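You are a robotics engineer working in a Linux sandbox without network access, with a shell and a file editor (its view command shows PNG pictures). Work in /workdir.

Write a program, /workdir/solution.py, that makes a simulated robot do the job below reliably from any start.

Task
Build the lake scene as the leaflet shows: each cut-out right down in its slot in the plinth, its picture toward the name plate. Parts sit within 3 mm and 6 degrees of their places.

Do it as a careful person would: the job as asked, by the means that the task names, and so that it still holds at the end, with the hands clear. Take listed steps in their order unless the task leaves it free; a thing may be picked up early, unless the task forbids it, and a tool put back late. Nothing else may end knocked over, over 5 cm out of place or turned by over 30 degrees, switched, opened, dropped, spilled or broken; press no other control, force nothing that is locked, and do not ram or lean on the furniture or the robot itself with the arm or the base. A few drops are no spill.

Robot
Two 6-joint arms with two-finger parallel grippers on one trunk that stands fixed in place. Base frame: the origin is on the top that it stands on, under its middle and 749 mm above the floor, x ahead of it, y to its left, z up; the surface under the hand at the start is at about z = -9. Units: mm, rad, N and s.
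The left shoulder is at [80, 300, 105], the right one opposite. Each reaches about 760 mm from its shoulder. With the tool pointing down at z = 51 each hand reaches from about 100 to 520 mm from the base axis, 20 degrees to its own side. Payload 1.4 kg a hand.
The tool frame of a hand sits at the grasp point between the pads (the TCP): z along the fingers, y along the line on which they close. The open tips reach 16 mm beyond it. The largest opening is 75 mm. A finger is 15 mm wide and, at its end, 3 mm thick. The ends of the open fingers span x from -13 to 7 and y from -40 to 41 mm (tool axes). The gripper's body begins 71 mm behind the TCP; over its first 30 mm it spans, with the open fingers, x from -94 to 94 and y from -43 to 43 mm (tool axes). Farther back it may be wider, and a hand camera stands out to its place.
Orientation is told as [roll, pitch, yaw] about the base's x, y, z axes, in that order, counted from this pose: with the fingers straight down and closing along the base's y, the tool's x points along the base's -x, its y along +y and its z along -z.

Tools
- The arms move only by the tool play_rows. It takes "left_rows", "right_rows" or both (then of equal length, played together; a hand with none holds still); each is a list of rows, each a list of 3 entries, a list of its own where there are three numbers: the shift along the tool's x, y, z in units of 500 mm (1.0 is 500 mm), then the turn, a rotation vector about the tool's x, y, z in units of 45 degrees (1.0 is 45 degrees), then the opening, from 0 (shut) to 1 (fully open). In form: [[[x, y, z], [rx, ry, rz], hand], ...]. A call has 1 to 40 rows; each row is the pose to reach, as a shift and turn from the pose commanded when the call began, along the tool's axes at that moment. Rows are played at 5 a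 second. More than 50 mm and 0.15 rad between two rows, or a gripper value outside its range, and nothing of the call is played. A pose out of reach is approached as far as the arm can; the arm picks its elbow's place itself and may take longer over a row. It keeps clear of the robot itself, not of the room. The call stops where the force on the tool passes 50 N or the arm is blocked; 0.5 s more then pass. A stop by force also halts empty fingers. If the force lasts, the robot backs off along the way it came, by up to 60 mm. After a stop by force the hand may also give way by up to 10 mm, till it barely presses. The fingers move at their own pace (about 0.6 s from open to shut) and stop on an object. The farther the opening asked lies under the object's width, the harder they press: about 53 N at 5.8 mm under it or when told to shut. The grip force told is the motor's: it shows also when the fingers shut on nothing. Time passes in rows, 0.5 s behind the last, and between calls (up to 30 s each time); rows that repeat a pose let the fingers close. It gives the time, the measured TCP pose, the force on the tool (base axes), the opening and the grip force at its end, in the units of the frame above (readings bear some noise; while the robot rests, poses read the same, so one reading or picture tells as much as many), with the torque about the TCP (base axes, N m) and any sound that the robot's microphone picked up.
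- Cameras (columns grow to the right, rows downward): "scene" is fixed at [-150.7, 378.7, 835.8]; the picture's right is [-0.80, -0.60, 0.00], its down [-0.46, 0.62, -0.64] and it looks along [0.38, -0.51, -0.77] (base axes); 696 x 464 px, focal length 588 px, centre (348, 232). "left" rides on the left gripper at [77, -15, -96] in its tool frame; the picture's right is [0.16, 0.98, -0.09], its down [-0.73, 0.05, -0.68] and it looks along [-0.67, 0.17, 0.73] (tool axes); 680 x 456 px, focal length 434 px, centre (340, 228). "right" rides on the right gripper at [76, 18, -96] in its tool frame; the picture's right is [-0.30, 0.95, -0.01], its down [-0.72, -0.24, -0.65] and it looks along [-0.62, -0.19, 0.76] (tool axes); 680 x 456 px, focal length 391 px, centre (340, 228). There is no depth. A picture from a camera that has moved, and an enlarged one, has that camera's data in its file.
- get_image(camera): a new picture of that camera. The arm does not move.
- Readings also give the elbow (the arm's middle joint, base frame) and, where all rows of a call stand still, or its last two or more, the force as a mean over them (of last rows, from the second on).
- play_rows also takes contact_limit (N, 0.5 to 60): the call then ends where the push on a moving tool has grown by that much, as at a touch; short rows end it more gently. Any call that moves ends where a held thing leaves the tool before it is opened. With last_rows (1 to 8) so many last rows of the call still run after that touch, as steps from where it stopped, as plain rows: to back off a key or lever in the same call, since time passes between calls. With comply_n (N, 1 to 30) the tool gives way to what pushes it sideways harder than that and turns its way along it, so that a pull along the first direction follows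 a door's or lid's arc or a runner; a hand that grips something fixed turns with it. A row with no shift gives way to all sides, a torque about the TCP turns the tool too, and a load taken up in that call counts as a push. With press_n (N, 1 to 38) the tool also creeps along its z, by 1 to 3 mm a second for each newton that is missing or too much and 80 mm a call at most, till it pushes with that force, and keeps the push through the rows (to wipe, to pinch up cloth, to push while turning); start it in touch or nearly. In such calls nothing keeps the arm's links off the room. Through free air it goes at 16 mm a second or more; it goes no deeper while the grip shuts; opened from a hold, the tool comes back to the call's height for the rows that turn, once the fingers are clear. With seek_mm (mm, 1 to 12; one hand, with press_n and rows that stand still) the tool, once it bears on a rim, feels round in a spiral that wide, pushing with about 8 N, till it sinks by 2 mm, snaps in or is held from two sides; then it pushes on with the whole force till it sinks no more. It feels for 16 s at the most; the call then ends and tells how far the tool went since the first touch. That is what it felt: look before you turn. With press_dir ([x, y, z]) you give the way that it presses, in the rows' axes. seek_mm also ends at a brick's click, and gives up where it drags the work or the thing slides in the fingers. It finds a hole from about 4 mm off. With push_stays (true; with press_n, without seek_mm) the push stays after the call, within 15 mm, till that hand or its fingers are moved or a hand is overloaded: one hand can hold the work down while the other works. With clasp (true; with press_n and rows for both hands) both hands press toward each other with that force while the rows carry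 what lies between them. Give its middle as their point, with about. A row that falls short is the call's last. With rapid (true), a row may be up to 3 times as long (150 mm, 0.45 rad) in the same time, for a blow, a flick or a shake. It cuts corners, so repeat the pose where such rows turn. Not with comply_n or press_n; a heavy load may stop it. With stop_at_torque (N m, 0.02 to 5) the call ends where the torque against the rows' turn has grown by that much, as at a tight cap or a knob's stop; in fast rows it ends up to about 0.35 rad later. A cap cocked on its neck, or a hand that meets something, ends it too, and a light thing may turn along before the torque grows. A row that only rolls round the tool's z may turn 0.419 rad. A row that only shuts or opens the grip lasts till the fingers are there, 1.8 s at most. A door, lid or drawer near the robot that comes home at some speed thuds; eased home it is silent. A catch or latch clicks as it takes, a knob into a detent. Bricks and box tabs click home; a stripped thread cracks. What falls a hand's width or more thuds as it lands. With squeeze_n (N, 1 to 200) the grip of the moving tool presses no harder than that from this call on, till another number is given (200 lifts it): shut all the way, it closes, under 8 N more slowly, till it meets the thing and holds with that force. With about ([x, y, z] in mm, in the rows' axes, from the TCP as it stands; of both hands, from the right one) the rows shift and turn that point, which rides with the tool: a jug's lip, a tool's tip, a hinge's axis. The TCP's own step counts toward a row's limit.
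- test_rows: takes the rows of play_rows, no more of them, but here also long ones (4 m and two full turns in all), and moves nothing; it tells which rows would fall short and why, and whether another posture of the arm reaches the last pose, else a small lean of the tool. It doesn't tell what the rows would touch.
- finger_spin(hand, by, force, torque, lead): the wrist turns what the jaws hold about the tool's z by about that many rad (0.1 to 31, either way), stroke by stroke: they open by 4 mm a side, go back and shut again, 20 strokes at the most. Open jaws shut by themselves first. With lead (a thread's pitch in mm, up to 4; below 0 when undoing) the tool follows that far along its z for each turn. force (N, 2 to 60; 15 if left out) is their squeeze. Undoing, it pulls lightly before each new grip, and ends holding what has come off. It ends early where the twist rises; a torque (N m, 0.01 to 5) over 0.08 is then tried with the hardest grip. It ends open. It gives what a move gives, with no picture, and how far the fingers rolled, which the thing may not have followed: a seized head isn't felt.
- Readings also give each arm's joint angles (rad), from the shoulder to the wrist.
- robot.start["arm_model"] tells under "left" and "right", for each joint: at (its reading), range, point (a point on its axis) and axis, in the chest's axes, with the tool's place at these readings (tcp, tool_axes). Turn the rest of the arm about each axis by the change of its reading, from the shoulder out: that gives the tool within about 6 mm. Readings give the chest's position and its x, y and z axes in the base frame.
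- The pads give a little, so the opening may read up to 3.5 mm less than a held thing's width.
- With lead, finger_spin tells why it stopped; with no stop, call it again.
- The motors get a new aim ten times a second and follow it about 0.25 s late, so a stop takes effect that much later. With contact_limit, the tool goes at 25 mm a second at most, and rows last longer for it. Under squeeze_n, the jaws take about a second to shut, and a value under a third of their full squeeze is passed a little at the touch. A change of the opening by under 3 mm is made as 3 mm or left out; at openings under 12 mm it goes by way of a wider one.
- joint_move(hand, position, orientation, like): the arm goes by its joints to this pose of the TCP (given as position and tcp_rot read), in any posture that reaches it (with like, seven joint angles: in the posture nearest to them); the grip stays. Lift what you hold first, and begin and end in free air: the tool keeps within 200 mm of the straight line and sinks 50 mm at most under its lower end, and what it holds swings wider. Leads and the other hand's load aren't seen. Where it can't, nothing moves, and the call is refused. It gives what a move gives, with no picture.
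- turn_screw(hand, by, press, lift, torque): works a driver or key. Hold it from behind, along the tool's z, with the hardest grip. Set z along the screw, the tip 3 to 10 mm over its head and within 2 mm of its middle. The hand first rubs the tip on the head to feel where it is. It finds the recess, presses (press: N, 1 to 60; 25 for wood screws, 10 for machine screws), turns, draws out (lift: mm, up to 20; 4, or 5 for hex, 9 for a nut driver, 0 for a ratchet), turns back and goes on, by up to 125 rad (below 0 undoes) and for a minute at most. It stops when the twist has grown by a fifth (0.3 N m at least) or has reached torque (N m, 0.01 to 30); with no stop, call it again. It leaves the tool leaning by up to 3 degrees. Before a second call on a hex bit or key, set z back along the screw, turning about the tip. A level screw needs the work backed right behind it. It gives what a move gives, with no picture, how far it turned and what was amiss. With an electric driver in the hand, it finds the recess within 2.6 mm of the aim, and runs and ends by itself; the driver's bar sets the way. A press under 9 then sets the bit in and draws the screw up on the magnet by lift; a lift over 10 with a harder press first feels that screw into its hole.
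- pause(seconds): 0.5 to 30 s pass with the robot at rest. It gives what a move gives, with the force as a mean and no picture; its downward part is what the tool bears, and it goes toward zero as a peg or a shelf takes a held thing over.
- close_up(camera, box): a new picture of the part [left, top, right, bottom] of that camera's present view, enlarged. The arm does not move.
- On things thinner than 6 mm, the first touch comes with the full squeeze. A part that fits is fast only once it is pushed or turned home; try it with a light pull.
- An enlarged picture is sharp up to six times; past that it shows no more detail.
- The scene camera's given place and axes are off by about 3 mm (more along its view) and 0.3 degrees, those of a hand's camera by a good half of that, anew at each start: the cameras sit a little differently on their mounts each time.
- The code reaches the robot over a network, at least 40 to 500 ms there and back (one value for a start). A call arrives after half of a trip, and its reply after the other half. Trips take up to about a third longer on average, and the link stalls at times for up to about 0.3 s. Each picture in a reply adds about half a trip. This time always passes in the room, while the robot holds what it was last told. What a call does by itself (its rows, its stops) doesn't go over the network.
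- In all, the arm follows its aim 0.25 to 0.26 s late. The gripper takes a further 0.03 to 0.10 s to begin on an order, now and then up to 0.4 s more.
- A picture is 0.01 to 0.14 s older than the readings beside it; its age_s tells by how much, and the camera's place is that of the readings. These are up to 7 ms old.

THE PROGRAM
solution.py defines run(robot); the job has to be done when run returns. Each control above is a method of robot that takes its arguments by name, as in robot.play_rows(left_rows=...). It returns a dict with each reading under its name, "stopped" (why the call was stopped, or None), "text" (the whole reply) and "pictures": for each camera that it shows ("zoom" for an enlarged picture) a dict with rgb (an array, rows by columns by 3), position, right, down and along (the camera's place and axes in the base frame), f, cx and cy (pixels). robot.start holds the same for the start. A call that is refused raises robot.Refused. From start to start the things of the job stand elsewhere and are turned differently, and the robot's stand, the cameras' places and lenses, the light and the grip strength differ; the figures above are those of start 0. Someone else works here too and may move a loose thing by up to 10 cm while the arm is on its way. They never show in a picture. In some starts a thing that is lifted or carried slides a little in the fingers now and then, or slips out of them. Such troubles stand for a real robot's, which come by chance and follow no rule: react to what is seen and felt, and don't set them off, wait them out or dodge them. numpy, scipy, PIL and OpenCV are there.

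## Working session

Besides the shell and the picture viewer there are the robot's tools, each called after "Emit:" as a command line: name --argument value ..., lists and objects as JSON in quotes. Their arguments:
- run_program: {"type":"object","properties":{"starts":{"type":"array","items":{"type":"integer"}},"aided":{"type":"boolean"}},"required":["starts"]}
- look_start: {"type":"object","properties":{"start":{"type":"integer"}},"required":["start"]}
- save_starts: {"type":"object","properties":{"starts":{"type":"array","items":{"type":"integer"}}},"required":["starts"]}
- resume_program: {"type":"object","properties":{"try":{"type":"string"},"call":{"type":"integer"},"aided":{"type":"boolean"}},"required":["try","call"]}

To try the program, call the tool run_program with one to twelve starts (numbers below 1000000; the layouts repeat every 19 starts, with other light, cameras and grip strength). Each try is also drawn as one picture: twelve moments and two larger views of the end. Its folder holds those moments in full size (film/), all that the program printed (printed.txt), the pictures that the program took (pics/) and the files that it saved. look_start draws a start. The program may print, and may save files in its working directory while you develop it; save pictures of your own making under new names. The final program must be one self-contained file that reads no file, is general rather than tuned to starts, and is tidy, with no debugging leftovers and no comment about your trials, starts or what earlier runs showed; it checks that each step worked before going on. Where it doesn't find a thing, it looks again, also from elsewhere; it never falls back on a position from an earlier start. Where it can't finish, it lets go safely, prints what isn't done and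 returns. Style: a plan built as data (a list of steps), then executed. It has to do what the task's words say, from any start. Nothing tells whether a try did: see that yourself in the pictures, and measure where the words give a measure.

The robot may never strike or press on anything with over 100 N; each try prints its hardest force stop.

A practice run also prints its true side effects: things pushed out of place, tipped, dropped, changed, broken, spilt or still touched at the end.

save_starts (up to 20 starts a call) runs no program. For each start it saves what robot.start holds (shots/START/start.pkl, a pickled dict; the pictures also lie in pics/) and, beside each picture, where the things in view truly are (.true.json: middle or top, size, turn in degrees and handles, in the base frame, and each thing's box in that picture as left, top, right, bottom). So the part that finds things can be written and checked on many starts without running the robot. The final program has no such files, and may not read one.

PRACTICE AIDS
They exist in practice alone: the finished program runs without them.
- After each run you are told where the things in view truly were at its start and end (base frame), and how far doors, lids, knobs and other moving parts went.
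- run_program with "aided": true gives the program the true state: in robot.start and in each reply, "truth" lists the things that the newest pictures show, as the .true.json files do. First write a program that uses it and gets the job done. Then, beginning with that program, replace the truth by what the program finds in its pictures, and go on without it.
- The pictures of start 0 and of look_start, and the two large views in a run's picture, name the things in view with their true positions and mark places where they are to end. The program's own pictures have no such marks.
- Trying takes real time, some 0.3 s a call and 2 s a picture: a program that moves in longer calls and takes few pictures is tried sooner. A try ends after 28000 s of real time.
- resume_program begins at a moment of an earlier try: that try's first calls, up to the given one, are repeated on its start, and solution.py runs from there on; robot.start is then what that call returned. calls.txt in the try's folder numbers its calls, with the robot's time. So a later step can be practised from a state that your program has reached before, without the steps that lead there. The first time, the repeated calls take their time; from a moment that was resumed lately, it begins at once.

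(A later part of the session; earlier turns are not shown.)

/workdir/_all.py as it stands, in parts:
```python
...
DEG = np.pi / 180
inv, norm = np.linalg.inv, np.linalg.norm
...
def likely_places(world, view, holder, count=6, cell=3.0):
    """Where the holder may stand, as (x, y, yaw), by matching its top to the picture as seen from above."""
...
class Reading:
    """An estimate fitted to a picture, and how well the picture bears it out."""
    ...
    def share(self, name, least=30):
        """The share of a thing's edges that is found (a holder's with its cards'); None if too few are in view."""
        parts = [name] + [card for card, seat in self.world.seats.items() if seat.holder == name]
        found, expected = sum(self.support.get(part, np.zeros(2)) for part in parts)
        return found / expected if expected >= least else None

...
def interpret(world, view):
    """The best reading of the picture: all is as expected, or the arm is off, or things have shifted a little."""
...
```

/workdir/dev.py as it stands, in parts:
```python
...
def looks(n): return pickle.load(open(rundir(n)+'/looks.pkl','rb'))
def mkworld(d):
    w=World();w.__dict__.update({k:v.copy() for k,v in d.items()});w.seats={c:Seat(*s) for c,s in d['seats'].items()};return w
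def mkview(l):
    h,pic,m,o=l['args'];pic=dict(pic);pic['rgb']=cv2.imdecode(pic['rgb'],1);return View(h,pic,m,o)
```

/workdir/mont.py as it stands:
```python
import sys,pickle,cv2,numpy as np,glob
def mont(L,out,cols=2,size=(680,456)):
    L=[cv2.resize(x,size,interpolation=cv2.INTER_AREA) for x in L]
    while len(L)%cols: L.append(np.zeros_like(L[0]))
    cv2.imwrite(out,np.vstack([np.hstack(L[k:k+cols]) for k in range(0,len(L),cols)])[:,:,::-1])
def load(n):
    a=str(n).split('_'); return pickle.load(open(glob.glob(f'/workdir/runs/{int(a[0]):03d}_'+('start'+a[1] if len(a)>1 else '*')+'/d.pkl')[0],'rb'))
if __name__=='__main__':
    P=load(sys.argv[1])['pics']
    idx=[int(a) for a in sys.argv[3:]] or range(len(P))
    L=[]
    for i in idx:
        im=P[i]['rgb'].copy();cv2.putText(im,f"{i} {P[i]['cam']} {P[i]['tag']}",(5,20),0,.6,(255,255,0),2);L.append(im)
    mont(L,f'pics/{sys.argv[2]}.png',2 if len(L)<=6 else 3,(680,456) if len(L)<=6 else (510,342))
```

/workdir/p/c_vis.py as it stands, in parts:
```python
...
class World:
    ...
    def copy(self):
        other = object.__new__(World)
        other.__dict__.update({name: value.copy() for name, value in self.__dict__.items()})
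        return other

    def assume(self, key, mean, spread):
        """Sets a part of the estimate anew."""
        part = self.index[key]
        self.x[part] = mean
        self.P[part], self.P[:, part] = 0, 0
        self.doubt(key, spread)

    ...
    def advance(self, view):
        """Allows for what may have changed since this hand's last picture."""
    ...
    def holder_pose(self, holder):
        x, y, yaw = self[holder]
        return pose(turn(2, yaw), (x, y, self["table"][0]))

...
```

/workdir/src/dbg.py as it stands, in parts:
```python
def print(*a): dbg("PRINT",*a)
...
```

```bash
cd /workdir && cat p/c_vis.py p/d_find.py
```

```text
# ---------------------------------------------------------------- pictures

def camera_pose(picture):
    return pose(Rotation.from_matrix(np.transpose([picture[k] for k in ("right", "down", "along")])).as_matrix(),
                picture["position"])


class View:
    """A hand camera's picture; mount is the camera's pose in the tool's frame."""

    def __init__(self, hand, picture, mount, opening):
        self.hand, self.rgb, self.mount = hand, picture["rgb"], mount
        self.f, self.centre = picture["f"], np.array([picture["cx"], picture["cy"]]) - 0.5
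        self.q = joints(hand, camera_pose(picture) @ inv(mount))
        logs = np.log(cv2.GaussianBlur(self.rgb.astype(np.float32), (0, 0), 0.7) + 25)
        red, green, blue = np.moveaxis(logs, -1, 0)
        self.tones = np.dstack([logs.mean(-1), red - blue, red - green])
        self.clear = self.beside_fingers(opening)
        # The commonest tint outside the wood is that of the grey table: the light's colour cast.
        tints = self.tones[::4, ::4, 1:][(self.clear[::4, ::4] > 0) & (self.rgb[::4, ::4].max(-1) < 250)]
        self.tones[..., 1:] -= np.median(tints[tints[:, 0] < np.percentile(tints[:, 0], 15) + 0.15], 0)

    def pixels(self, points):
        """Where points given in the camera's frame show."""
        return self.centre + self.f * points[..., :2] / np.maximum(points[..., 2:], 1)

    def beside_fingers(self, opening):
        clear = np.zeros(self.rgb.shape[:2], np.uint8)
        clear[3:-3, 3:-3] = 1
        parts = [list(itertools.product((-60, 14), (-50, 50), (-68, -85)))]
        for side, k in itertools.product((-1, 1), range(len(FINGER) - 1)):
            parts.append([(x, side * (opening / 2 + y), z + 1.5) for z, back, thick in FINGER[k:k + 2]
                          for x in (back, 8.5) for y in (-2, thick + 1.5)])
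        for part in parts:
            corners = self.pixels(apply(inv(self.mount), np.array(part, float)))
            cv2.fillConvexPoly(clear, cv2.convexHull(corners.astype(np.int32)), 0)
        return clear

    def edges_near(self, at, across, signed, reach, keep=6):
        """The edges on a line across each given pixel: their offsets and strengths (0 to 1)."""
        steps = np.arange(-reach - 2, reach + 3)
        line = at[:, None] + steps[:, None] * across[:, None]
        tones = np.mean([sample(self.tones, line + k * across[:, None, ::-1] * (1, -1)) for k in (-2, 0, 2)], 0)
        rise = tones[:, 2:] - tones[:, :-2]
        power = np.where(signed[:, None], rise[..., 0], norm(rise * (1, 1.3, 1.3), axis=-1))
        before, here, after = power[:, :-2], power[:, 1:-1], power[:, 2:]
        peak = (here > before) & (here >= after) & (sample(self.clear, line[:, 2:-2]) > 0)
        strength = peak * np.clip((here - 0.035) / 0.12, 0, 1)
        place = steps[2:-2] + (after - before) / np.maximum(2 * (2 * here - before - after), 1e-6) * peak
        best = np.argsort(-peak.astype(float) * here, axis=1)[:, :keep]
        return np.take_along_axis(place, best, 1), np.take_along_axis(strength, best, 1)


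def sample(image, at):
    at = np.asarray(at, np.float32)
    if at.ndim == 2:
        return sample(image, at[None])[0]
    return cv2.remap(image, at[..., 0], at[..., 1], cv2.INTER_LINEAR)


def closeness(offsets, places, strengths, width):
    """How well each found edge agrees with the expected offset."""
    return strengths * np.exp(-0.5 * ((places - offsets[..., None]) / width) ** 2)


# ---------------------------------------------------------------- what is where

BASE_ERROR = np.array([10, 6, 3, 0.5 * DEG, 1.1 * DEG, 0.2 * DEG])
JOINT_ERROR = np.array([0.7, 0.9, 0.6, 1.8, 1.8, 1.6]) * DEG
JOINT_DRIFT = np.array([0.15, 0.15, 0.15, 0.25, 0.25, 0.3]) * DEG   # the part that changes with posture
MOUNT_ERROR = np.array([1.5, 1.5, 1.5, 0.17 * DEG, 0.17 * DEG, 0.17 * DEG])
PLAY_IN_SLOT = np.array([1.2, 0.3, 0.3, 2 * DEG, 0.3 * DEG, 0.5 * DEG])
HALF_SEATED = np.array([2, 0.5, 4, 3 * DEG, 3 * DEG, 0.5 * DEG])
SLIP = np.array([3, 0, 4, 0, 5 * DEG, 0])


class World:
    """An estimate, with its covariance, of where things stand and of how the arms' readings err."""

    def __init__(self):
        start = {"scale": ([0.97], [0.03]), "table": ([-5], [6]),
                 "board": ([300, 0, -np.pi / 2], [60, 100, 0.2]), "plinth": ([300, 0, 0], [60, 100, 2])}
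        for hand in SIDE:
            for name, spread in (("base", BASE_ERROR), ("joints", JOINT_ERROR), ("drift", JOINT_DRIFT),
                                 ("mount", MOUNT_ERROR)):
                start[hand, name] = np.zeros(6), spread
        start.update({card: (np.zeros(6), PLAY_IN_SLOT) for card in SHAPES})
        ends = np.cumsum([len(mean) for mean, _ in start.values()])
        self.index = {key: slice(end - len(start[key][0]), end) for key, end in zip(start, ends)}
        self.x = np.concatenate([mean for mean, _ in start.values()]).astype(float)
        self.P = np.diag(np.concatenate([spread for _, spread in start.values()]) ** 2.0)
        self.holders = []    # those found so far
        self.seats = {}      # card: seat
        self.held = {}       # hand: card, its pose in the tool's frame
        self.last_q = {}     # hand: its joint readings at its last picture

    def __getitem__(self, key):
        return self.x[self.index[key]]

    @property
    def scale(self):
        return self.x[0]

    def spread(self, key):
        return np.sqrt(abs(np.diag(self.P)[self.index[key]]))

    def copy(self):
        other = object.__new__(World)
        other.__dict__.update({name: value.copy() for name, value in self.__dict__.items()})
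        return other

    def assume(self, key, mean, spread):
        """Sets a part of the estimate anew."""
        part = self.index[key]
        self.x[part] = mean
        self.P[part], self.P[:, part] = 0, 0
        self.doubt(key, spread)

    def doubt(self, key, spread, through=None):
        """Widens a part of the estimate."""
        part = self.index[key]
        root = np.diag(spread) if through is None else through * spread
        self.P[part, part] += root @ root.T

    def advance(self, view):
        """Allows for what may have changed since this hand's last picture."""
        kept = 0.99 * np.exp(-norm(view.q - self.last_q.get(view.hand, view.q)))
        part = self.index[view.hand, "drift"]
        self.x[part] *= kept
        self.P[part] *= kept
        self.P[:, part] *= kept
        self.doubt((view.hand, "drift"), JOINT_DRIFT * np.sqrt(1 - kept ** 2))
        for holder in self.holders:
            self.doubt(holder, [0.3, 0.3, 0.1 * DEG])
        for card in self.seats:
            self.doubt(card, PLAY_IN_SLOT * (0.1, 0.03, 0.03, 0.15, 0.03, 0.03))
        self.last_q[view.hand] = view.q

    def stand(self, card, seat):
        self.held = {hand: held for hand, held in self.held.items() if held[0] != card}
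        self.seats[card] = seat
        self.assume(card, 0, PLAY_IN_SLOT)

    def take(self, hand, card, q):
        """The card goes from its seat into the plane between the fingers."""
        def gap(x):
            self.x = x
            return (inv(self.card_pose(card)) @ self.tool(hand, q) @ (*PAD, 1))[1]

        x = self.x
        slopes = (np.array([gap(x + step) for step in 1e-5 * np.eye(len(x))]) - gap(x)) / 1e-5
        gain = self.P @ slopes / (slopes @ self.P @ slopes + 0.2 ** 2)
        self.x, self.P = x - gain * gap(x), self.P - np.outer(gain, slopes @ self.P)
        T = inv(self.tool(hand, q)) @ self.card_pose(card)
        normal = np.array([0, np.sign(T[1, 1]), 0])
        up = np.cross(T[:3, 0], normal) / norm(T[::2, 0][:2])
        self.held[hand] = card, pose(np.transpose([np.cross(normal, up), normal, up]), T[:3, 3] * (1, 0, 1))
        del self.seats[card]
        self.assume(card, 0, np.zeros(6))
        self.doubt_grip(hand, [0.5, 0.12, 0.3, 0.1 * DEG, 0.3 * DEG, 0.1 * DEG])

    def doubt_grip(self, hand, spread):
        """Allows for the held card having slid between the pads and turned about them."""
        through = np.eye(6)
        through[:3, 3:] = np.cross(np.eye(3), apply(inv(self.held[hand][1]), PAD[None])[0])
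        self.doubt(self.held[hand][0], np.array(spread), through)

    def tool(self, hand, q):
        """The true pose of the tool at these joint readings."""
        return nudge(self[hand, "base"]) @ forward(hand, q + self[hand, "joints"] + self[hand, "drift"])

    def readings(self, hand, T):
        """The joint readings at which the tool truly has this pose."""
        return joints(hand, inv(nudge(self[hand, "base"])) @ T) - self[hand, "joints"] - self[hand, "drift"]

    def holder_pose(self, holder):
        x, y, yaw = self[holder]
        return pose(turn(2, yaw), (x, y, self["table"][0]))

    def seat_pose(self, seat):
        place = self.scale * np.array([seat.x, seat.y, TOP[seat.holder]])
        return self.holder_pose(seat.holder) @ pose(np.diag([seat.facing, seat.facing, 1]), place)

    def card_pose(self, card):
        return self.seat_pose(self.seats[card]) @ nudge(self[card])

    def grip(self, hand):
        """The held card's pose in the tool's frame."""
        card, T = self.held[hand]
        return T @ nudge(self[card])

    def camera(self, view):
        return self.tool(view.hand, view.q) @ view.mount @ nudge(self[view.hand, "mount"])

    def bodies(self, view, only=None):
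        """The poses of the known things in the camera's frame."""
        poses = {name: self.holder_pose(name) for name in self.holders if only in (None, name)}
        poses.update({card: self.card_pose(card) for card in self.seats if only in (None, card)})
        if view.hand in self.held and only in (None, self.held[view.hand][0]):
            poses[self.held[view.hand][0]] = self.tool(view.hand, view.q) @ self.grip(view.hand)
        to_camera = inv(self.camera(view))
        return {name: to_camera @ T for name, T in poses.items()}

    def visible(self, view, points):
        """Which of these points, given in the camera's frame, show in the picture."""
        shows = (sample(view.clear, view.pixels(points)) > 0) & (points[:, 2] > 30)
        for name, T in self.bodies(view).items():
            to_body = inv(T)
            start = apply(to_body, points) / self.scale
            ray = to_body[:3, 3] / self.scale - start + 1e-9
            if name in BLOCKS:
                for low, high in np.array(BLOCKS[name]):
                    a, b = (low + 0.3 - start) / ray, (high - 0.3 - start) / ray
                    shows &= np.maximum(np.minimum(a, b).max(1), 0) > np.minimum(np.maximum(a, b).min(1), 1)
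            else:
                for y in (-HALF_THICK, 0, HALF_THICK):
                    t = (y - start[:, 1]) / ray[:, 1]
                    hit = start + t[:, None] * ray
                    shows &= (t < 0.002) | (t > 1) | (SHAPES[name].depth(hit[:, 0], hit[:, 2]) < 0.6)
        return shows

    def expected_edges(self, view, only=None):
        """The edge samples that should show: body, point on it, pixel, way across, signed, weight."""
        rows = []
        for name, T in self.bodies(view, only).items():
            edges = EDGES[name] @ T[:3, :3].T
            points = self.scale * edges[:, 0] + T[:3, 3]
            facing = np.einsum("nkj,nj->nk", edges[:, 2:4], points) < 0
            at = view.pixels(points)
            step = view.pixels(points + edges[:, 1]) - at
            across = step[:, ::-1] * (1, -1) / np.maximum(norm(step, axis=1, keepdims=True), 1e-6)
            brighter = np.sum((view.pixels(points + edges[:, 4]) - at) * across, 1)
            across[brighter < 0] *= -1
            rows.append((np.full(len(at), name, "U8"), EDGES[name][:, 0], at, across,
                         facing[:, 1] & (abs(brighter) > 0.3),
                         facing.any(1) * np.minimum(norm(step, axis=1) / 8, 1), points))
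        *columns, points = map(np.concatenate, zip(*rows))
        keep = (columns[-1] > 0.15) & self.visible(view, points)
        if len(self.seats) + len(self.held) < len(SHAPES):    # unknown cards hide the racks' slots
            keep &= ~((columns[0] == "board") & columns[4])
        return [column[keep] for column in columns]

    def slopes(self, view, names, points, at, across, only):
        """How far each edge sample moves across itself with each number of the estimate."""
        slopes, members = np.zeros((len(at), len(self.x))), {name: names == name for name in set(names)}
        for key, part in self.index.items():
            unseen = key[0] != view.hand if isinstance(key, tuple) else key in SHAPES and key not in members
            if unseen or only not in (None, key):
                continue
            for k in range(part.start, part.stop):
                self.x[k] += 1e-5
                for name, T in self.bodies(view, key if key in SHAPES else None).items():
                    if name in members:
                        own = members[name]
                        moved = view.pixels(apply(T, self.scale * points[own])) - at[own]
                        slopes[own, k] = np.sum(moved * across[own], 1) / 1e-5
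                self.x[k] -= 1e-5
        return slopes

    def explain(self, view, holder, place):
        """The likeliest estimate by which the holder looks as if it stood at this place."""
        corners = np.repeat(list(itertools.product((-70, 70), (-70, 70), [TOP[holder]])), 2, axis=0)
        across = np.tile(np.eye(2), (4, 1))
        there = self.copy()
        there[holder][:] = place
        at, wanted = (view.pixels(apply(w.bodies(view, holder)[holder], self.scale * corners)) for w in (self, there))
        H = self.slopes(view, np.full(8, holder), corners, at, across, None)
        gap = np.sum((wanted - at) * across, 1)
        return self.x + self.P @ H.T @ np.linalg.solve(H @ self.P @ H.T + 50 * np.eye(8), gap)

    def fit(self, view, only=None, search=30, guess=None):
        """Brings the estimate, or that of one card only, in line with the edges in the picture.

        Gives the square of how many standard deviations it had to move for that."""
        prior = self.x.copy()
        root = np.linalg.cholesky(self.P + 1e-12 * np.eye(len(prior)))
        rng = np.random.default_rng(0)
        if guess is not None:
            self.x = guess
        for widest in (search, 10, 4):
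            names, points, at, across, signed, weight = self.expected_edges(view, only)
            if len(at) < 10:
                self.x = prior
                return 0.0
            if view.hand in self.held and not only:    # it looks the same in picture after picture
                weight[names == self.held[view.hand][0]] *= 0.3
            slopes = self.slopes(view, names, points, at, across, only)
            U, gains, V = np.linalg.svd(slopes @ root, full_matrices=False)
            A, V = (U * gains)[:, gains > 0.2], V[gains > 0.2]
            base = slopes @ (prior - self.x)
            reach = int(np.clip(3 * np.percentile(norm(A, axis=1), 90) + 3, 4, widest))
            found = view.edges_near(at, across, signed, reach)

            def score(z, width):
                near = closeness(base + z @ A.T, *found, width).max(-1)
                return 0.3 * near @ weight - 0.5 * np.sum(z * z, -1)

            def settle(z, widths):
                for width in widths:
                    near = closeness(base + A @ z, *found, width)
                    trust = weight * near.sum(1) / (near.sum(1) + 0.2) / (2.5 * width ** 2)
                    target = (near * found[0]).sum(1) / (near.sum(1) + 1e-12) - base
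                    information = (A.T * trust) @ A + np.eye(len(z))
                    z = np.linalg.solve(information, A.T @ (trust * target))
                return z, information

            starts = [V @ np.linalg.solve(root, self.x - prior)]
            if reach > 10:
                spread = np.minimum(1.2, reach / 3 * np.sqrt(len(at) / (gains[0] * gains[:len(V)])))
                spread *= gains[:len(V)] > gains[0] / 6
                guesses = starts[0] + rng.normal(size=(20 * reach, len(V))) * spread
                starts += list(guesses[np.argsort(-score(guesses, reach / 10))[:8]])
            widths = np.geomspace(max(reach / 8, 1.5), 0.9, 12)
            z, information = max((settle(z, widths) for z in starts), key=lambda s: score(s[0], 1.2))
            self.x = prior + root @ V.T @ z
        seen = root @ V.T
        self.P = self.P - seen @ (np.eye(len(z)) - inv(information)) @ seen.T
        return z @ z

    def support(self, view, only=None):
        """For each thing in view: how much of its edges is found, and how much should show."""
        names, points, at, across, signed, weight = self.expected_edges(view, only)
        if not len(at):
            return {}
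        weight[np.isin(names, list(BLOCKS)) & (points[:, 2] < 10)] *= 0.3    # edges on the dark board are faint
        near = closeness(np.zeros(len(at)), *view.edges_near(at, across, signed, 4), 1.2).max(1)
        return {str(name): np.array([near @ (weight * (names == name)), weight[names == name].sum()])
                for name in set(names)}

# ---------------------------------------------------------------- finding things

def evidence(support):
    """Above 0 where more than half of the expected edges are found."""
    return sum(found - 0.5 * expected for found, expected in support.values())


def top_pattern(holder, x, y):
    """A holder's top at the given places of its frame: wood against its surroundings, and slots."""
    wood, slots = np.zeros((2,) + x.shape, np.float32)
    for low, high in np.array(BLOCKS[holder]):
        if high[2] == TOP[holder]:
            outside = box_distance(np.stack([x, y], -1), low[:2], high[:2])
            wood += 2.0 * (outside < 0) - (outside < 20)
    for slot_x, slot_y, tab in SLOTS[holder] * (holder == "plinth"):
        across = ((y - slot_y) / 5) ** 2
        slots += (abs(x - slot_x) < tab / 2) * (1 - across) * np.exp(-across / 2)
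    return np.dstack([wood, 5 * slots])


def likely_places(world, view, holder, count=6, cell=3.0):
    """Where the holder may stand, as (x, y, yaw), by matching its top to the picture as seen from above."""
    reach, yaws = ((130, np.arange(0, 360, 4)) if holder == "plinth" else (370, np.arange(-120, -59, 3)))
    middle, span = ((290, 0), (200, 320)) if holder == "plinth" else (world["plinth"][:2], (140, 140))
    xs, ys = (m + np.arange(-r - reach, r + reach, cell) for m, r in zip(middle, span))
    ground = np.stack(np.meshgrid(xs, ys, world["table"] + world.scale * TOP[holder], indexing="ij"), -1)
    points = apply(inv(world.camera(view)), ground[:, :, 0])
    tones = sample(cv2.blur(view.tones, (3, 3)), view.pixels(points))
    shows = (sample(view.clear, view.pixels(points)) > 0) & (points[..., 2] > 30)
    wood = np.clip((tones[..., 1] - 0.15) / 0.15, 0, 1)
    dark = np.clip(cv2.morphologyEx(tones[..., 0].copy(), cv2.MORPH_BLACKHAT, np.ones((4, 4))) / 0.5 - 0.2, 0, 1)
    wood = cv2.morphologyEx(wood, cv2.MORPH_CLOSE, np.ones((4, 4)))
    seen = (np.dstack([wood - 0.45, 3 * dark * wood]) * shows[..., None]).astype(np.float32)
    x, y = np.meshgrid(*[np.arange(-reach, reach, cell) / world.scale] * 2, indexing="ij")
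    scores = np.array([cv2.matchTemplate(seen, top_pattern(holder, x * np.cos(a) + y * np.sin(a),
                                                           y * np.cos(a) - x * np.sin(a)), cv2.TM_CCORR)
                       for a in yaws * DEG])
    for _ in range(count):
        k, i, j = np.unravel_index(scores.argmax(), scores.shape)
        yield xs[i] + reach, ys[j] + reach, yaws[k] * DEG
        scores[np.cos((yaws - yaws[k]) * DEG) > 0.97, max(i - 4, 0):i + 5, max(j - 4, 0):j + 5] = -np.inf


class Reading:
    """An estimate fitted to a picture, and how well the picture bears it out."""

    def __init__(self, world, view, handicap=0, **options):
        self.world = world.copy()
        surprise = self.world.fit(view, **options)
        self.support = self.world.support(view)
        self.score = evidence(self.support) - 0.5 * surprise - handicap

    def share(self, name, least=30):
        """The share of a thing's edges that is found (a holder's with its cards'); None if too few are in view."""
        parts = [name] + [card for card, seat in self.world.seats.items() if seat.holder == name]
        found, expected = sum(self.support.get(part, np.zeros(2)) for part in parts)
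        return found / expected if expected >= least else None

    def shows(self, name, share, least=60):
        return (self.share(name, least) or 0) > share

    def refitted(self, view, card, before):
        """The better of this reading and one in which the card has tipped in its slot or slid in the fingers."""
        trial, handicap = self.world.copy(), evidence(self.support) - self.score
        if card in trial.seats:
            trial.assume(card, 0, np.maximum(PLAY_IN_SLOT, before.spread(card)))
        else:
            trial.assume(card, before[card], np.zeros(6))
            trial.doubt_grip(view.hand, SLIP)
        return best_of([self, Reading(trial, view, handicap + (2 if card in trial.seats else 5), only=card, search=40)])

    def doubtful(self, limit, least=30):
        """The holders that are in view but are not found well enough."""
        shares = {name: self.share(name, least) for name in self.world.holders}
        return [name for name, share in shares.items() if share is not None and share < limit]


def best_of(readings):
    return max(readings, key=lambda reading: reading.score)


def find_holder(world, view, holder):
    """The best reading of the picture if nothing is known of where this holder stands."""
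    def reading(place):
        trial = world.copy()
        trial.holders = sorted({holder, *world.holders})
        trial.assume(holder, place, [40, 40, 10 * DEG])
        return Reading(trial, view, handicap=15, search=24)

    best = best_of(map(reading, likely_places(world, view, holder)))
    return best if holder == "board" else best_of([best, reading(best.world[holder] + (0, 0, np.pi))])


def interpret(world, view):
    """The best reading of the picture: all is as expected, or the arm is off, or things have shifted a little."""
    best = Reading(world, view, search=45)
    if best.doubtful(0.72):
        jolted = world.copy()
        jolted.doubt((view.hand, "drift"), 2 * JOINT_DRIFT)
        for holder in world.holders:
            jolted.doubt(holder, [5, 5, 2 * DEG])
        best = best_of([best, Reading(jolted, view, handicap=8, search=45)])
    for holder in best.doubtful(0.62):
        for x, y, yaw in likely_places(world, view, holder):
            astray = (yaw - world[holder][2] + np.pi) % (2 * np.pi) - np.pi
            if abs(astray) < 12 * DEG and norm(world[holder][:2] - (x, y)) < 70:
                guess = world.explain(view, holder, (x, y, world[holder][2] + astray))
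                best = best_of([best, Reading(world, view, search=24, guess=guess)])
    for card in sorted(best.support.keys() & SHAPES.keys()):
        found, expected = best.support[card]
        if expected > 10 and found < 0.7 * expected:
            best = best.refitted(view, card, world)
    return best


def picture_evidence(world, view, card):
    """Above 0 where the face in view is coloured or plain as the card's facing wants it."""
    shape, T = SHAPES[card], world.bodies(view, card)[card]
    x, z = (a.ravel() for a in np.meshgrid(np.arange(-87, 88, 2.0), np.arange(-50, 0, 2.0) + shape.height))
    side = np.sign(inv(T)[1, 3])
    points = apply(T, world.scale * np.c_[x, np.full(len(x), 1.1 * HALF_THICK * side), z][(shape.depth(x, z) > 2.5) & (z > 2)])
    points = points[world.visible(view, points)]
    sharpness = abs(points @ T[:3, 1]) / norm(points, axis=1) * view.f / points[:, 2]    # pixels to a mm
    points = points[sharpness > 0.3]
    if card in WHITE_CARDS or len(points) < 15:
        return 0.0
    _, warmth, redness = sample(view.tones, view.pixels(points)).T
    coloured = np.hypot(warmth - np.clip(warmth, 0.08, 0.3), 2.5 * redness - warmth) > 0.19
    return -side * np.clip(4 * coloured.mean() - 1, -1, 1) * min(len(points) / 12, 20)


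def rack_evidence(world, view, slots):
    """For each card, facing and one of these slots that it is made for: how well that fits the picture."""
    scores = {}
    for (x, y, tab), card, facing in itertools.product(slots, SHAPES, (1, -1)):
        if SHAPES[card].tab == tab:
            trial = world.copy()
            trial.seats = {other: seat for other, seat in world.seats.items() if (seat.x, seat.y) != (x, y)}
            trial.stand(card, Seat("board", x, y, facing))
            trial.fit(view, only=card, search=16)
            scores[card, trial.seats[card]] = (evidence(trial.support(view, card))
                                               + picture_evidence(trial, view, card))
    return scores


def best_seating(scores):
    """The likeliest seat of each card, and by how much it beats the next best reading of that slot."""
    seats, margins = {}, {}
    for card, seat in sorted(scores, key=scores.get, reverse=True):
        if card not in seats and all((seat.x, seat.y) != (s.x, s.y) for s in seats.values()):
            rivals = [score for (c, s), score in scores.items()
                      if (s.x, s.y) == (seat.x, seat.y) and (c, s) != (card, seat) and c not in seats]
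            seats[card], margins[card] = seat, scores[card, seat] - max(rivals + [0])
    return seats, margins
```

```bash
cd /workdir && grep -v "^  c" runs/020_start59/log.txt | head -24 | cut -c1-220 | tr -s ' '; cat sl.py; python3 sl.py 20_59 2 3 4 5; cat p/e_plan.py
```

```text
== raise_hands None 
== find_plinth None 
 L0 c6 
 L1 c8 
== get_bearings right 
 L2 c10 plin:0.93/263 dP [-0.4 -2.2 1.3] 
== read_racks right 
 L3 c12 boar:0.53/144 plin:0.93/230 dP [-4.6 -2.1 0.6] dB [-5. -2.7 0.6] WRONG board [-75.3 -4.8] 
 L4 c14 boar:0.27/94 boat:0.01/43 hill:0.03/82 lake:0.49/57 plin:0.68/11 reed:0.06/46 WRONG board [-75.3 -4.8] LOST board
== get_bearings right 
 L5 c16 boar:0.63/105 hill:0.14/49 lake:0.04/61 plin:0.93/263 dP [-0.7 0.3 0.1] dB [-1. -0. 0.1] WRONG board [-76.3 -4.9] 
 L6 c19 boar:0.38/154 boat:0.00/27 hill:0.02/55 lake:0.05/30 plin:0.86/269 reed:0.32/50 dB [ 0.7 -0.5 0.4] WRONG board [-74.6 -5.4] 
 L7 c21 boar:0.77/83 hill:0.15/76 lake:0.10/66 plin:0.88/182 dP [-3.1 2.3 0.4] dB [-2.9 2. 0.5] 
 L8 c23 boar:0.73/74 lake:0.18/10 plin:0.89/75 dP [-0.7 0.1 0. ] 
 L9 c26 boar:0.95/63 dP [ 1. -1.7 -0.4] dB [ 1.1 -1.8 -0.4] 
 L10 c28 boar:0.90/76 dP [ 0.7 0.3 -0.2] dB [ 0.6 0.5 -0.2] 
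== get_bearings left 
 L11 c32 boar:0.82/140 plin:0.97/302 dP [-0.5 1.6 0.1] dB [-0.7 2. 0.2] 
 L12 c34 boar:0.73/104 plin:0.97/280 
 L13 c36 boar:0.86/139 
== pick sky right Seat(holder='board', x=235, y=72, facing=1) pad[ 0. 104.] lean-8
 L14 c39 boar:0.85/62 sky:0.84/54 
 L15 c41 boar:0.80/101 sky:0.72/64 
 L16 c44 boar:0.70/96 sky:0.69/67 
from dev import *
# sl.py RUN idx... [RUN idx...] (suffix r = raw picture) -> pics/m1.png
o=[]
for a in sys.argv[1:]:
    if '_' in a: L=looks(a);r=a;continue
    l=L[int(a.rstrip('r'))];v=mkview(l)
    o.append(v.rgb if a.endswith('r') else overlay(mkworld(l['after']),v,1,r+' L'+a))
mont(o,'pics/m1.png',min(len(o),2 if len(o)<=4 else 3),(680,456) if len(o)<=4 else (560,376))
# ---------------------------------------------------------------- planning

LOWEST = np.array([-130, -70, 24, -86, -80, -116]) * DEG    # joint ranges, with a little to spare
HIGHEST = np.array([130, 100, 160, 86, 80, 116]) * DEG
PARKED = {hand: np.array([55 * side, -25, 95, 60, 0, 0]) * DEG for hand, side in SIDE.items()}
OVERREACH = 3 * DEG       # by so much a move may pass these ranges
AMPLE = 35.0              # more room than this counts for nothing
HOVER = TAB_DEPTH + 14    # a card is this far above its seat at both ends of its way
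NARROW = 6.0              # the opening that frees a card


def spare_range(q):
    """How far the joints are from the nearest end of their range."""
    return np.nan_to_num(np.minimum(q - LOWEST, HIGHEST - q), nan=-1).min(-1)


def gripper_balls(opening, spacing):
    """The gripper with its camera as balls (x, y, z, radius) in the tool's frame."""
    balls = []
    for z in np.r_[np.arange(16, -50, -spacing), -54, -71]:
        back, thick = (np.interp(-z, -FINGER[:, 0], FINGER[:, k]) for k in (1, 2))
        balls += [(x, side * (opening / 2 + thick), z, 0) for side in (-1, 1)
                  for x in np.linspace(back, 7, 2 + int((7 - back) / (1.5 * spacing)))]
    balls += [(x, y, -84, 14) for x in (-82, -56, -30, -4) for y in (-31, 0, 31)]
    balls += [(-44, 0, z, 42) for z in (-120, -165)]
    return np.array(balls + [(92, y, -108, 24) for y in (-16, 16)] + [(45, 0, -125, 22)], float)


def card_balls(world, card, grip):
    outline = SHAPES[card].outline
    points = np.concatenate([outline[cv2.convexHull(outline.astype(np.float32), returnPoints=False)[:, 0]],
                             SHAPES[card].edges[::9, 0, ::2]])
    points = apply(grip, world.scale * np.insert(points, 1, 0, axis=1))
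    return np.c_[points, np.ones(len(points))]


def room(world, poses, balls, ignore=None):
    """The free room round the balls at each of the tool's poses."""
    s, points = world.scale, apply(poses, balls[:, :3]).reshape(-1, 3)
    radii = np.resize(balls[:, 3], len(points))
    if "board" not in world.holders:    # keep above all that may stand on the table
        x, _, z = points.T
        free = np.minimum(z - 160, np.maximum(360 + 0.3 * z - x, z - 290)) - radii
        return np.minimum(free, AMPLE).reshape(poses.shape[:-2] + (-1,)).min(-1)
    # Beside and behind the board stand other things and the leaflet; the robot's mast is at the origin.
    x, y, z = apply(inv(world.holder_pose("board")), points).T
    free = np.minimum.reduce([z, np.maximum(np.minimum(335 * s + 70 - abs(x), 100 * s + 75 - y), z - 175),
                              np.maximum(100 * s + 35 + 0.3 * z - y, z - 290),
                              np.hypot(points[:, 0], points[:, 1]) - 70, AMPLE + radii])
    low = np.flatnonzero(z - radii < 160 + AMPLE)
    for holder in world.holders:
        near = low[z[low] - radii[low] < TOP[holder] + AMPLE]
        local = apply(inv(world.holder_pose(holder)), points[near])
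        for corners in s * np.array(BLOCKS[holder]):
            free[near] = np.minimum(free[near], box_distance(local, *corners))
    points, radii, cores = points[low], radii[low], apply(poses, balls[:, :3] * (1, 0, 1)).reshape(-1, 3)[low]
    for card in world.seats.keys() - {ignore}:
        T = inv(world.seat_pose(world.seats[card]))
        side = np.sign(cores @ T[1, :3] + T[1, 3])
        near = side * (points @ T[1, :3] + T[1, 3]) - radii < AMPLE
        free[low[near]] = np.minimum(free[low[near]],
                                     s * SHAPES[card].distance(apply(T, points[near]) / s, side[near]))
    return (free.reshape(poses.shape[:-2] + (-1,)) - balls[:, 3]).min(-1)


def subdivide(path, pieces):
    """Splits each leg of the paths (..., corners, 6) into equal pieces."""
    share = np.arange(pieces)[:, None] / pieces
    legs = path[..., :-1, None, :] * (1 - share) + path[..., 1:, None, :] * share
    return np.concatenate([legs.reshape(path.shape[:-2] + (-1, 6)), path[..., -1:, :]], -2)


def find_path(world, hand, start, goal, balls):
    """Joint readings that lead from start to goal with much room all round, or None."""
    def rooms(paths):
        return room(world, world.tool(hand, paths), balls)

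    def cost(paths, pieces):
        steps = subdivide(paths, pieces)
        free, length = rooms(steps), norm(np.gradient(steps, axis=-2) * (3, 3, 3, 2.5, 2, 1.2), axis=-1)
        return (np.sum(length * (1 + 40 * (1 - free / AMPLE) ** 3), -1) + 2 * np.sum(length ** 2, -1)
                + 3 * np.maximum(needed + 2 - free.min(-1), 0))

    rng = np.random.default_rng(0)
    needed = min(11, rooms(np.array([start, goal])).min() - 2)
    line = np.linspace(start, goal, 5)
    if rooms(subdivide(line, 12)).min() >= min(25, rooms(line[[0, -1]]).min() - 1):
        return subdivide(line, 20)
    for boldness in (0.1, 0.2, 0.3, 0.3, 0.4):
        arch = np.outer([0, 0.8, 1, 0.8, 0], [0, -1, -0.2, -0.4, 0, 0])
        best = (line + np.linspace(0, 3 * boldness, 6)[:, None, None] * arch)
        for spread in np.geomspace(boldness, 0.02, round(6 + 30 * boldness)):
            paths = np.repeat(best, 7, axis=0)
            paths[1:, 1:-1] += rng.normal(size=(41, 3, 6)) * spread * (rng.random((41, 3, 1)) < 0.6)
            paths[:, 1:-1] = np.clip(paths[:, 1:-1], LOWEST + 2 * DEG, HIGHEST - 2 * DEG)
            best = paths[np.argsort(cost(paths, round(5 + 20 * boldness)))[:6]]
        if rooms(subdivide(best[0], 40)).min() >= needed:
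            return subdivide(best[0], 20)
    return None


def grasps(card, scale):
    """Ways to hold a card by its faces: the tool's poses in the card's frame, and their drawbacks."""
    shape, poses, costs = SHAPES[card], [], []
    heights = np.arange(shape.height, 12, -1.0)
    for x in np.arange(-56, 57, 8.0) if shape.tab > 100 else np.arange(-12, 13, 3.0):
        cover = np.mean([shape.depth(np.full(len(heights), x + dx), heights + dz) > 0
                         for dx in (-6, -3, 0, 3, 6) for dz in (-6, -3, 0, 3, 6)], 0)
        highest = np.argmax(cover >= min(0.96, cover.max()))
        for k, lean, way in itertools.product(highest + np.array([-4, 0, 6, 18, 32]), range(-32, 33, 8), (0, 1)):
            if 0 <= k < len(heights) and cover[k] >= 0.6:
                R = turn(2, way * np.pi) @ turn(1, lean * DEG) @ FINGERS_DOWN
                poses.append(pose(R, scale * np.array([x, 0, heights[k]]) - R @ PAD))
                costs.append(0.5 * (2 * x / shape.tab) ** 2 + 0.3 * (lean / 30) ** 2 + 1.5 * (1 - cover[k])
                             + 0.008 * abs(k - highest - 6))
    body = np.array([ball for ball in gripper_balls(0, 20) if ball[3]])
    clear = (scale * shape.distance(apply(np.array(poses), body[:, :3]) / scale, 0) - body[:, 3]).min(1) > 5
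    return np.array(poses)[clear], np.array(costs)[clear]


def ways_off(world, hand, card, seat, poses):
    """For each grasp, a pose within reach in which the open fingers have risen clear of the card."""
    rises = world.scale * SHAPES[card].height + 18 - apply(poses, PAD[None])[:, 0, 2]
    across, within = np.transpose(list(itertools.product((0, -5, 5, -10, 10), (0, -8, 8, -16, 16)))) * DEG
    leans = shift(*PAD) @ pose(turn(0, across) @ turn(1, within)) @ shift(*-PAD)
    options = (shift(z=rises) @ poses)[:, None] @ leans
    spare = np.minimum(spare_range(world.readings(hand, world.seat_pose(seat) @ options)), 5 * DEG)
    spare[:, 1:][options[:, 1:, 2, 2] > -np.cos(41 * DEG)] = -np.inf
    return options[np.arange(len(poses)), spare.argmax(1)]


def lean_for_room(world, seat, grasp):
    """The least lean, within the slot's play, that keeps the fingers off the neighbouring cards."""
    leans = shift(z=-TAB_DEPTH) @ pose(turn(0, np.array([0, 1, -1, 2, -2, 3, -3]) * 0.75 * DEG)) @ shift(z=TAB_DEPTH)
    return leans[np.minimum(room(world, world.seat_pose(seat) @ leans @ grasp, gripper_balls(NARROW, 8)), 4).argmax()]


@dataclass
class Transfer:
    hand: str
    grasp: np.ndarray
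    target: Seat


def free_seats(world, card):
    """Where the card can be stood for a change of grip."""
    taken = [seat for other, seat in world.seats.items() if other != card]
    for holder, slots in SLOTS.items():
        for x, y, tab in slots:
            spare = (tab - SHAPES[card].tab) / 2
            if spare >= 0 and not any((t.holder, t.y) == (holder, y) and abs(t.x - x) < tab / 2 for t in taken):
                for dx, facing in itertools.product((0, 5 - spare, spare - 5) if spare > 20 else (0,), (1, -1)):
                    yield Seat(holder, x + dx, y, facing)


def find_route(world, card, goal, setbacks=(), missed=()):
    """The first of the best chain of transfers from the card's seat, or the hand it is in, to the goal; or None.

    It shuns what is like one of the setbacks (seat, hand, grasp), and the seats missed in the present hold."""
    poses, drawbacks = grasps(card, world.scale)
    start, holding = world.seats.get(card), np.array([world.held.get(hand, "-")[0] == card for hand in SIDE])
    leeway = np.zeros(len(poses))
    for hand in itertools.compress(SIDE, holding):    # the grasp as it is now may come nearer to the limits
        poses, drawbacks, leeway = np.r_[poses, [inv(world.grip(hand))]], np.r_[drawbacks, 2], np.r_[leeway, 2.5]
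    balls = gripper_balls(NARROW, 8)

    def seat_costs(seat, hand):
        tools = world.seat_pose(seat) @ np.array([poses, shift(z=HOVER / 2) @ poses, shift(z=HOVER) @ poses,
                                                  ways_off(world, hand, card, seat, poses)])
        spare = spare_range(world.readings(hand, tools)).min(0) / DEG + leeway
        free = np.full(len(poses), -99.0)
        if np.any(spare > 1):
            free[spare > 1] = room(world, tools[:, spare > 1], balls, ignore=card).min(0) + leeway[spare > 1]
        costs = 0.4 * np.maximum(1 - spare / 6, 0) ** 2 + np.maximum(1 - free / 6, 0) ** 2
        for other_seat, other_hand, grasp in setbacks:
            if (other_seat, other_hand) == (seat, hand):
                costs += 0.7 * np.exp(-norm((poses - grasp) * (50, 50, 50, 1), axis=(1, 2)) / 40)
        return np.where(free > -4, costs + leeway * missed.count(seat), np.inf)

    def link(a, b):
        total = 1 + drawbacks + costs[a] + costs[b]
        h, k = np.unravel_index(np.argmin(total), total.shape)
        return total[h, k], Transfer(list(SIDE)[h], poses[k], b)

    costs = {seat: np.array([seat_costs(seat, hand) for hand in SIDE]) for seat in (start, goal) if seat}
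    if not start:
        costs[start] = np.where(np.outer(holding, leeway), -drawbacks, np.inf)
    direct = link(start, goal)
    if direct[0] < 2.1:
        return direct[1]
    costs.update({seat: np.array([seat_costs(seat, hand) for hand in SIDE]) for seat in free_seats(world, card)})
    links = {(a, b): link(a, b) for a in costs for b in costs if b}
    routes = {b: links[start, b] for b in costs if b}
    for _, ((a, b), (cost, _)) in itertools.product(range(3), links.items()):
        if a and routes[a][0] + cost < routes[b][0]:
            routes[b] = routes[a][0] + cost, routes[a][1]
    return routes[goal][1] if routes[goal][0] < np.inf else None


def viewpoints(world, lens, targets, eye):
    """Joint readings, best first, at which the camera sees the targets from near the place eye."""
    rng, n = np.random.default_rng(0), 30000
    R = turn(0, rng.normal(0, 0.35, n)) @ turn(1, rng.normal(0, 0.35, n)) @ turn(2, rng.uniform(0, 2 * np.pi, n))
    astray = rng.normal(0, 40, (n, 3))
    tools = pose(R @ FINGERS_DOWN, eye + astray) @ shift(*-lens.mount[:3, 3])
    q = world.readings(lens.hand, tools)
    q, tools, astray = (a[spare_range(q) > 3 * DEG] for a in (q, tools, astray))
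    seen = sample(cv2.erode(lens.clear, np.ones((31, 31))), lens.pixels(apply(inv(tools @ lens.mount), targets)))
    best = np.argsort(norm(astray, axis=1) / 100 + tools[:, 2, 2] - 3 * seen.mean(1))[:1500]
    return q[best[room(world, tools[best], gripper_balls(0, 20)) > 30]]
```

View /workdir/pics/m1.png

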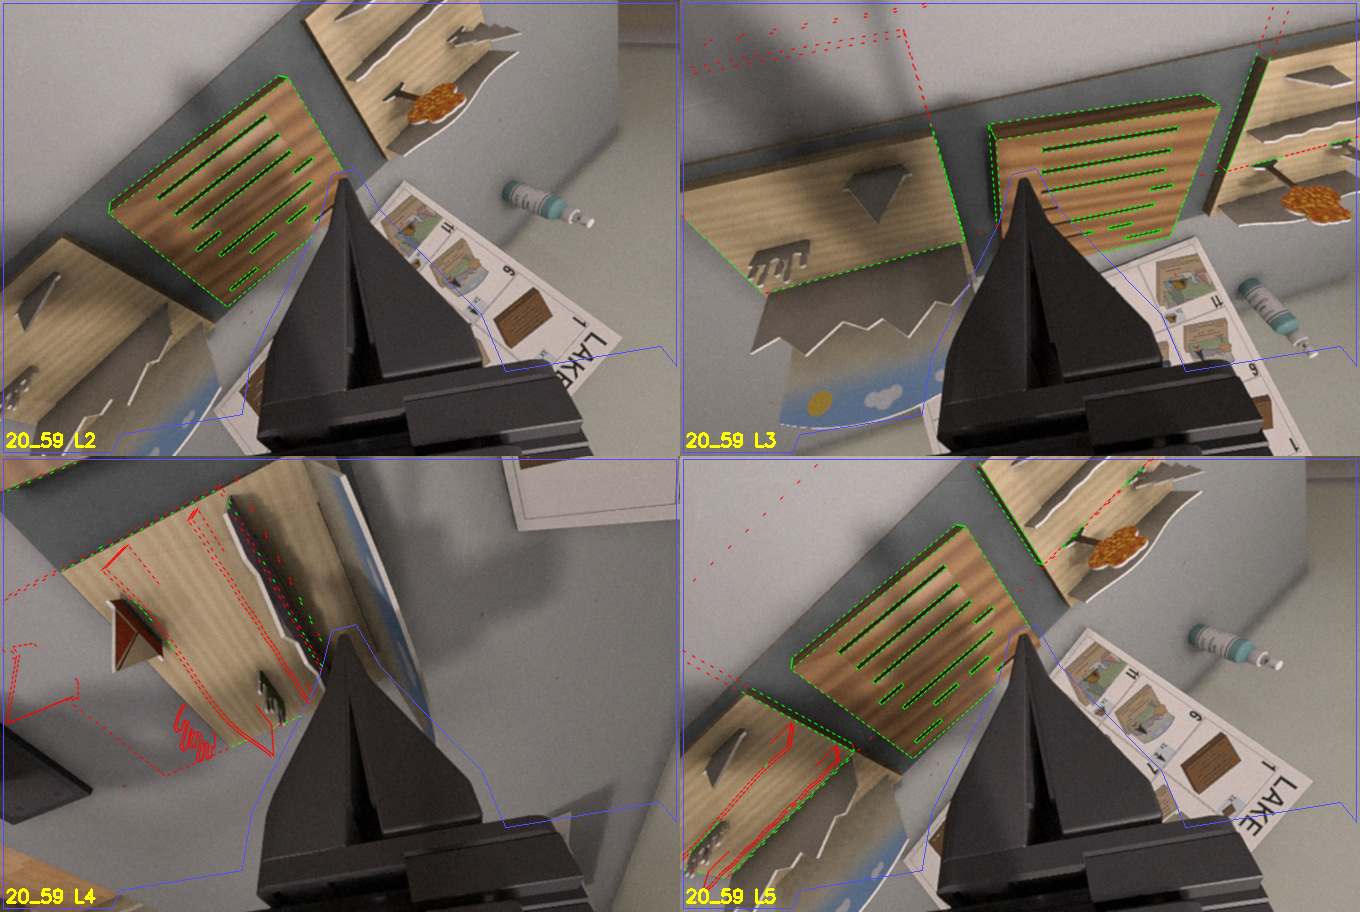

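```bash
cd /workdir && grep -n '"board": \[\|"plinth": \[(' -A2 p/b_things.py | head -12; cat > t_b.py <<'E'
from dev import *
import os
cases=[]
for d in sorted(glob.glob('runs/0[12]*')):
    if not os.path.exists(d+'/looks.pkl') or int(d[5:8])<17: continue
    L=pickle.load(open(d+'/looks.pkl','rb'))
    ks=[k for k,l in enumerate(L[:8]) if l['before']['holders']==['plinth']]
    if not ks: continue
    l=L[ks[0]]
    ref=L[min(20,len(L)-1)]['after']
    cases.append((d,l,ref))
pickle.dump(cases,open('bcases.pkl','wb'));print(len(cases))
E
python3 t_b.py; cat > t_b2.py <<'E'
from dev import *
for d,l,ref in pickle.load(open('bcases.pkl','rb')):
    v=mkview(l);w=mkworld(l['before']);w.advance(v);w=interpret(w,v).world;r=mkworld(ref)
    rel=inv(r.holder_pose('board'))@r.holder_pose('plinth');T=w.holder_pose('plinth')@inv(rel)
    o=[]
    for place in likely_places(w,v,'board'):
        t=w.copy();t.holders=['board','plinth'];t.assume('board',place,[40,40,10*DEG]);R=Reading(t,v,search=24)
        o.append(f"{norm(place[:2]-T[:2,3]):.0f}>{norm(R.world['board'][:2]-T[:2,3]):.0f}:{R.share('board') or 0:.2f}")
    print(d[5:],rel[:2,3].round(),*o)
E
python3 t_b2.py
```

```text
39:    "plinth": [((-98, -78, 9), (98, 78, 36))],
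40:    "board": [((-327, -90, 9), (-143, 90, 24)), ((143, -90, 9), (327, 90, 24)), ((-335, -100, 0), (335, 100, 9))],
41-}
42-TOP = {"plinth": 36, "board": 24}
--
45:    "plinth": [(0, 63, 120), (0, 42, 120), (0, 21, 120), (-58.7, 0, 26), (63.9, 0, 22), (0, -21, 120),
46-               (-20.5, -42, 30), (27.7, -42, 24), (-62.9, -63, 34), (59.7, -63, 40)],
47:    "board": [(235, 72, 120), (235, 24, 120), (-235, 72, 120), (-235, -24, 120), (-187, 24, 26), (-285, 24, 22),
48-              (190, -72, 30), (-280, -72, 24), (285, -24, 34), (-190, -72, 40)],
49-}
24
018_start0 [  6. -34.] 11>1:0.63 29>5:0.46 8>1:0.64 26>2:0.64 44>5:0.46 65>36:0.25
018_start13 [-25. -26.] 70>71:0.59 52>57:0.44 83>72:0.58 63>65:0.45 162>170:0.20 132>142:0.25
018_start16 [12. -9.] 193>218:0.09 179>183:0.15 172>159:0.12 184>184:0.11 203>223:0.06 176>177:0.10
018_start5 [ 26. -44.] 15>1:0.56 33>47:0.31 4>0:0.56 16>19:0.67 48>62:0.35 36>49:0.30
019_start0 [  6. -34.] 18>19:0.48 3>3:0.49 13>3:0.49 32>46:0.31 20>18:0.48 28>3:0.49
019_start1 [-11.  -3.] 3>1:0.69 14>1:0.69 12>1:0.69 17>2:0.69 18>2:0.69 18>1:0.69
019_start13 [-25. -26.] 7>1:0.57 27>20:0.60 17>0:0.57 23>12:0.32 8>1:0.57 112>105:0.14
019_start16 [12. -9.] 30>25:0.47 15>1:0.65 15>19:0.71 30>39:0.34 44>50:0.34 45>28:0.27
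019_start2 [8. 4.] 26>9:0.39 11>18:0.68 7>1:0.60 30>25:0.28 40>65:0.71 32>36:0.31
019_start3 [ 0. -0.] 6>1:0.60 19>32:0.40 12>2:0.60 35>34:0.40 12>1:0.60 19>1:0.60
019_start4 [-17. -53.] 18>3:0.58 3>2:0.58 33>18:0.60 14>19:0.45 22>64:0.43 27>16:0.59
019_start8 [-7. -3.] 2>1:0.68 17>2:0.68 39>20:0.65 13>1:0.68 15>1:0.68 53>20:0.41
020_start47 [-23.  -9.] 9>2:0.75 23>18:0.48 18>2:0.75 33>3:0.75 38>27:0.45 27>2:0.75
020_start49 [-32. -24.] 10>1:0.67 23>2:0.67 37>30:0.27 22>1:0.67 34>26:0.26 38>31:0.24
020_start50 [ -9. -39.] 3>2:0.73 17>2:0.73 13>2:0.73 18>3:0.73 13>2:0.74 32>3:0.73
020_start52 [17.  2.] 3>2:0.78 12>17:0.59 18>2:0.78 16>1:0.78 27>18:0.59 183>169:0.08
020_start53 [ -3. -43.] 5>1:0.65 13>6:0.41 18>2:0.64 28>31:0.36 19>1:0.65 11>1:0.65
020_start55 [-8. -7.] 5>0:0.72 13>1:0.72 19>1:0.72 19>21:0.51 27>20:0.57 24>1:0.72
020_start56 [  6. -12.] 1>3:0.67 14>4:0.67 29>6:0.49 16>3:0.68 15>3:0.67 18>4:0.67
020_start57 [  7. -34.] 18>13:0.56 5>1:0.70 32>8:0.30 20>2:0.70 17>16:0.52 35>20:0.25
020_start58 [-10.  -3.] 5>0:0.65 14>1:0.65 16>24:0.42 29>2:0.65 20>0:0.65 10>1:0.64
020_start59 [7. 4.] 6>1:0.58 14>19:0.58 28>64:0.45 18>1:0.58 28>20:0.58 43>65:0.62
020_start61 [-17. -53.] 12>2:0.66 26>2:0.66 7>2:0.66 42>2:0.66 22>1:0.66 31>1:0.66
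020_start62 [ 26. -43.] 7>0:0.71 12>1:0.71 10>0:0.71 22>6:0.55 19>21:0.48 17>1:0.71
```

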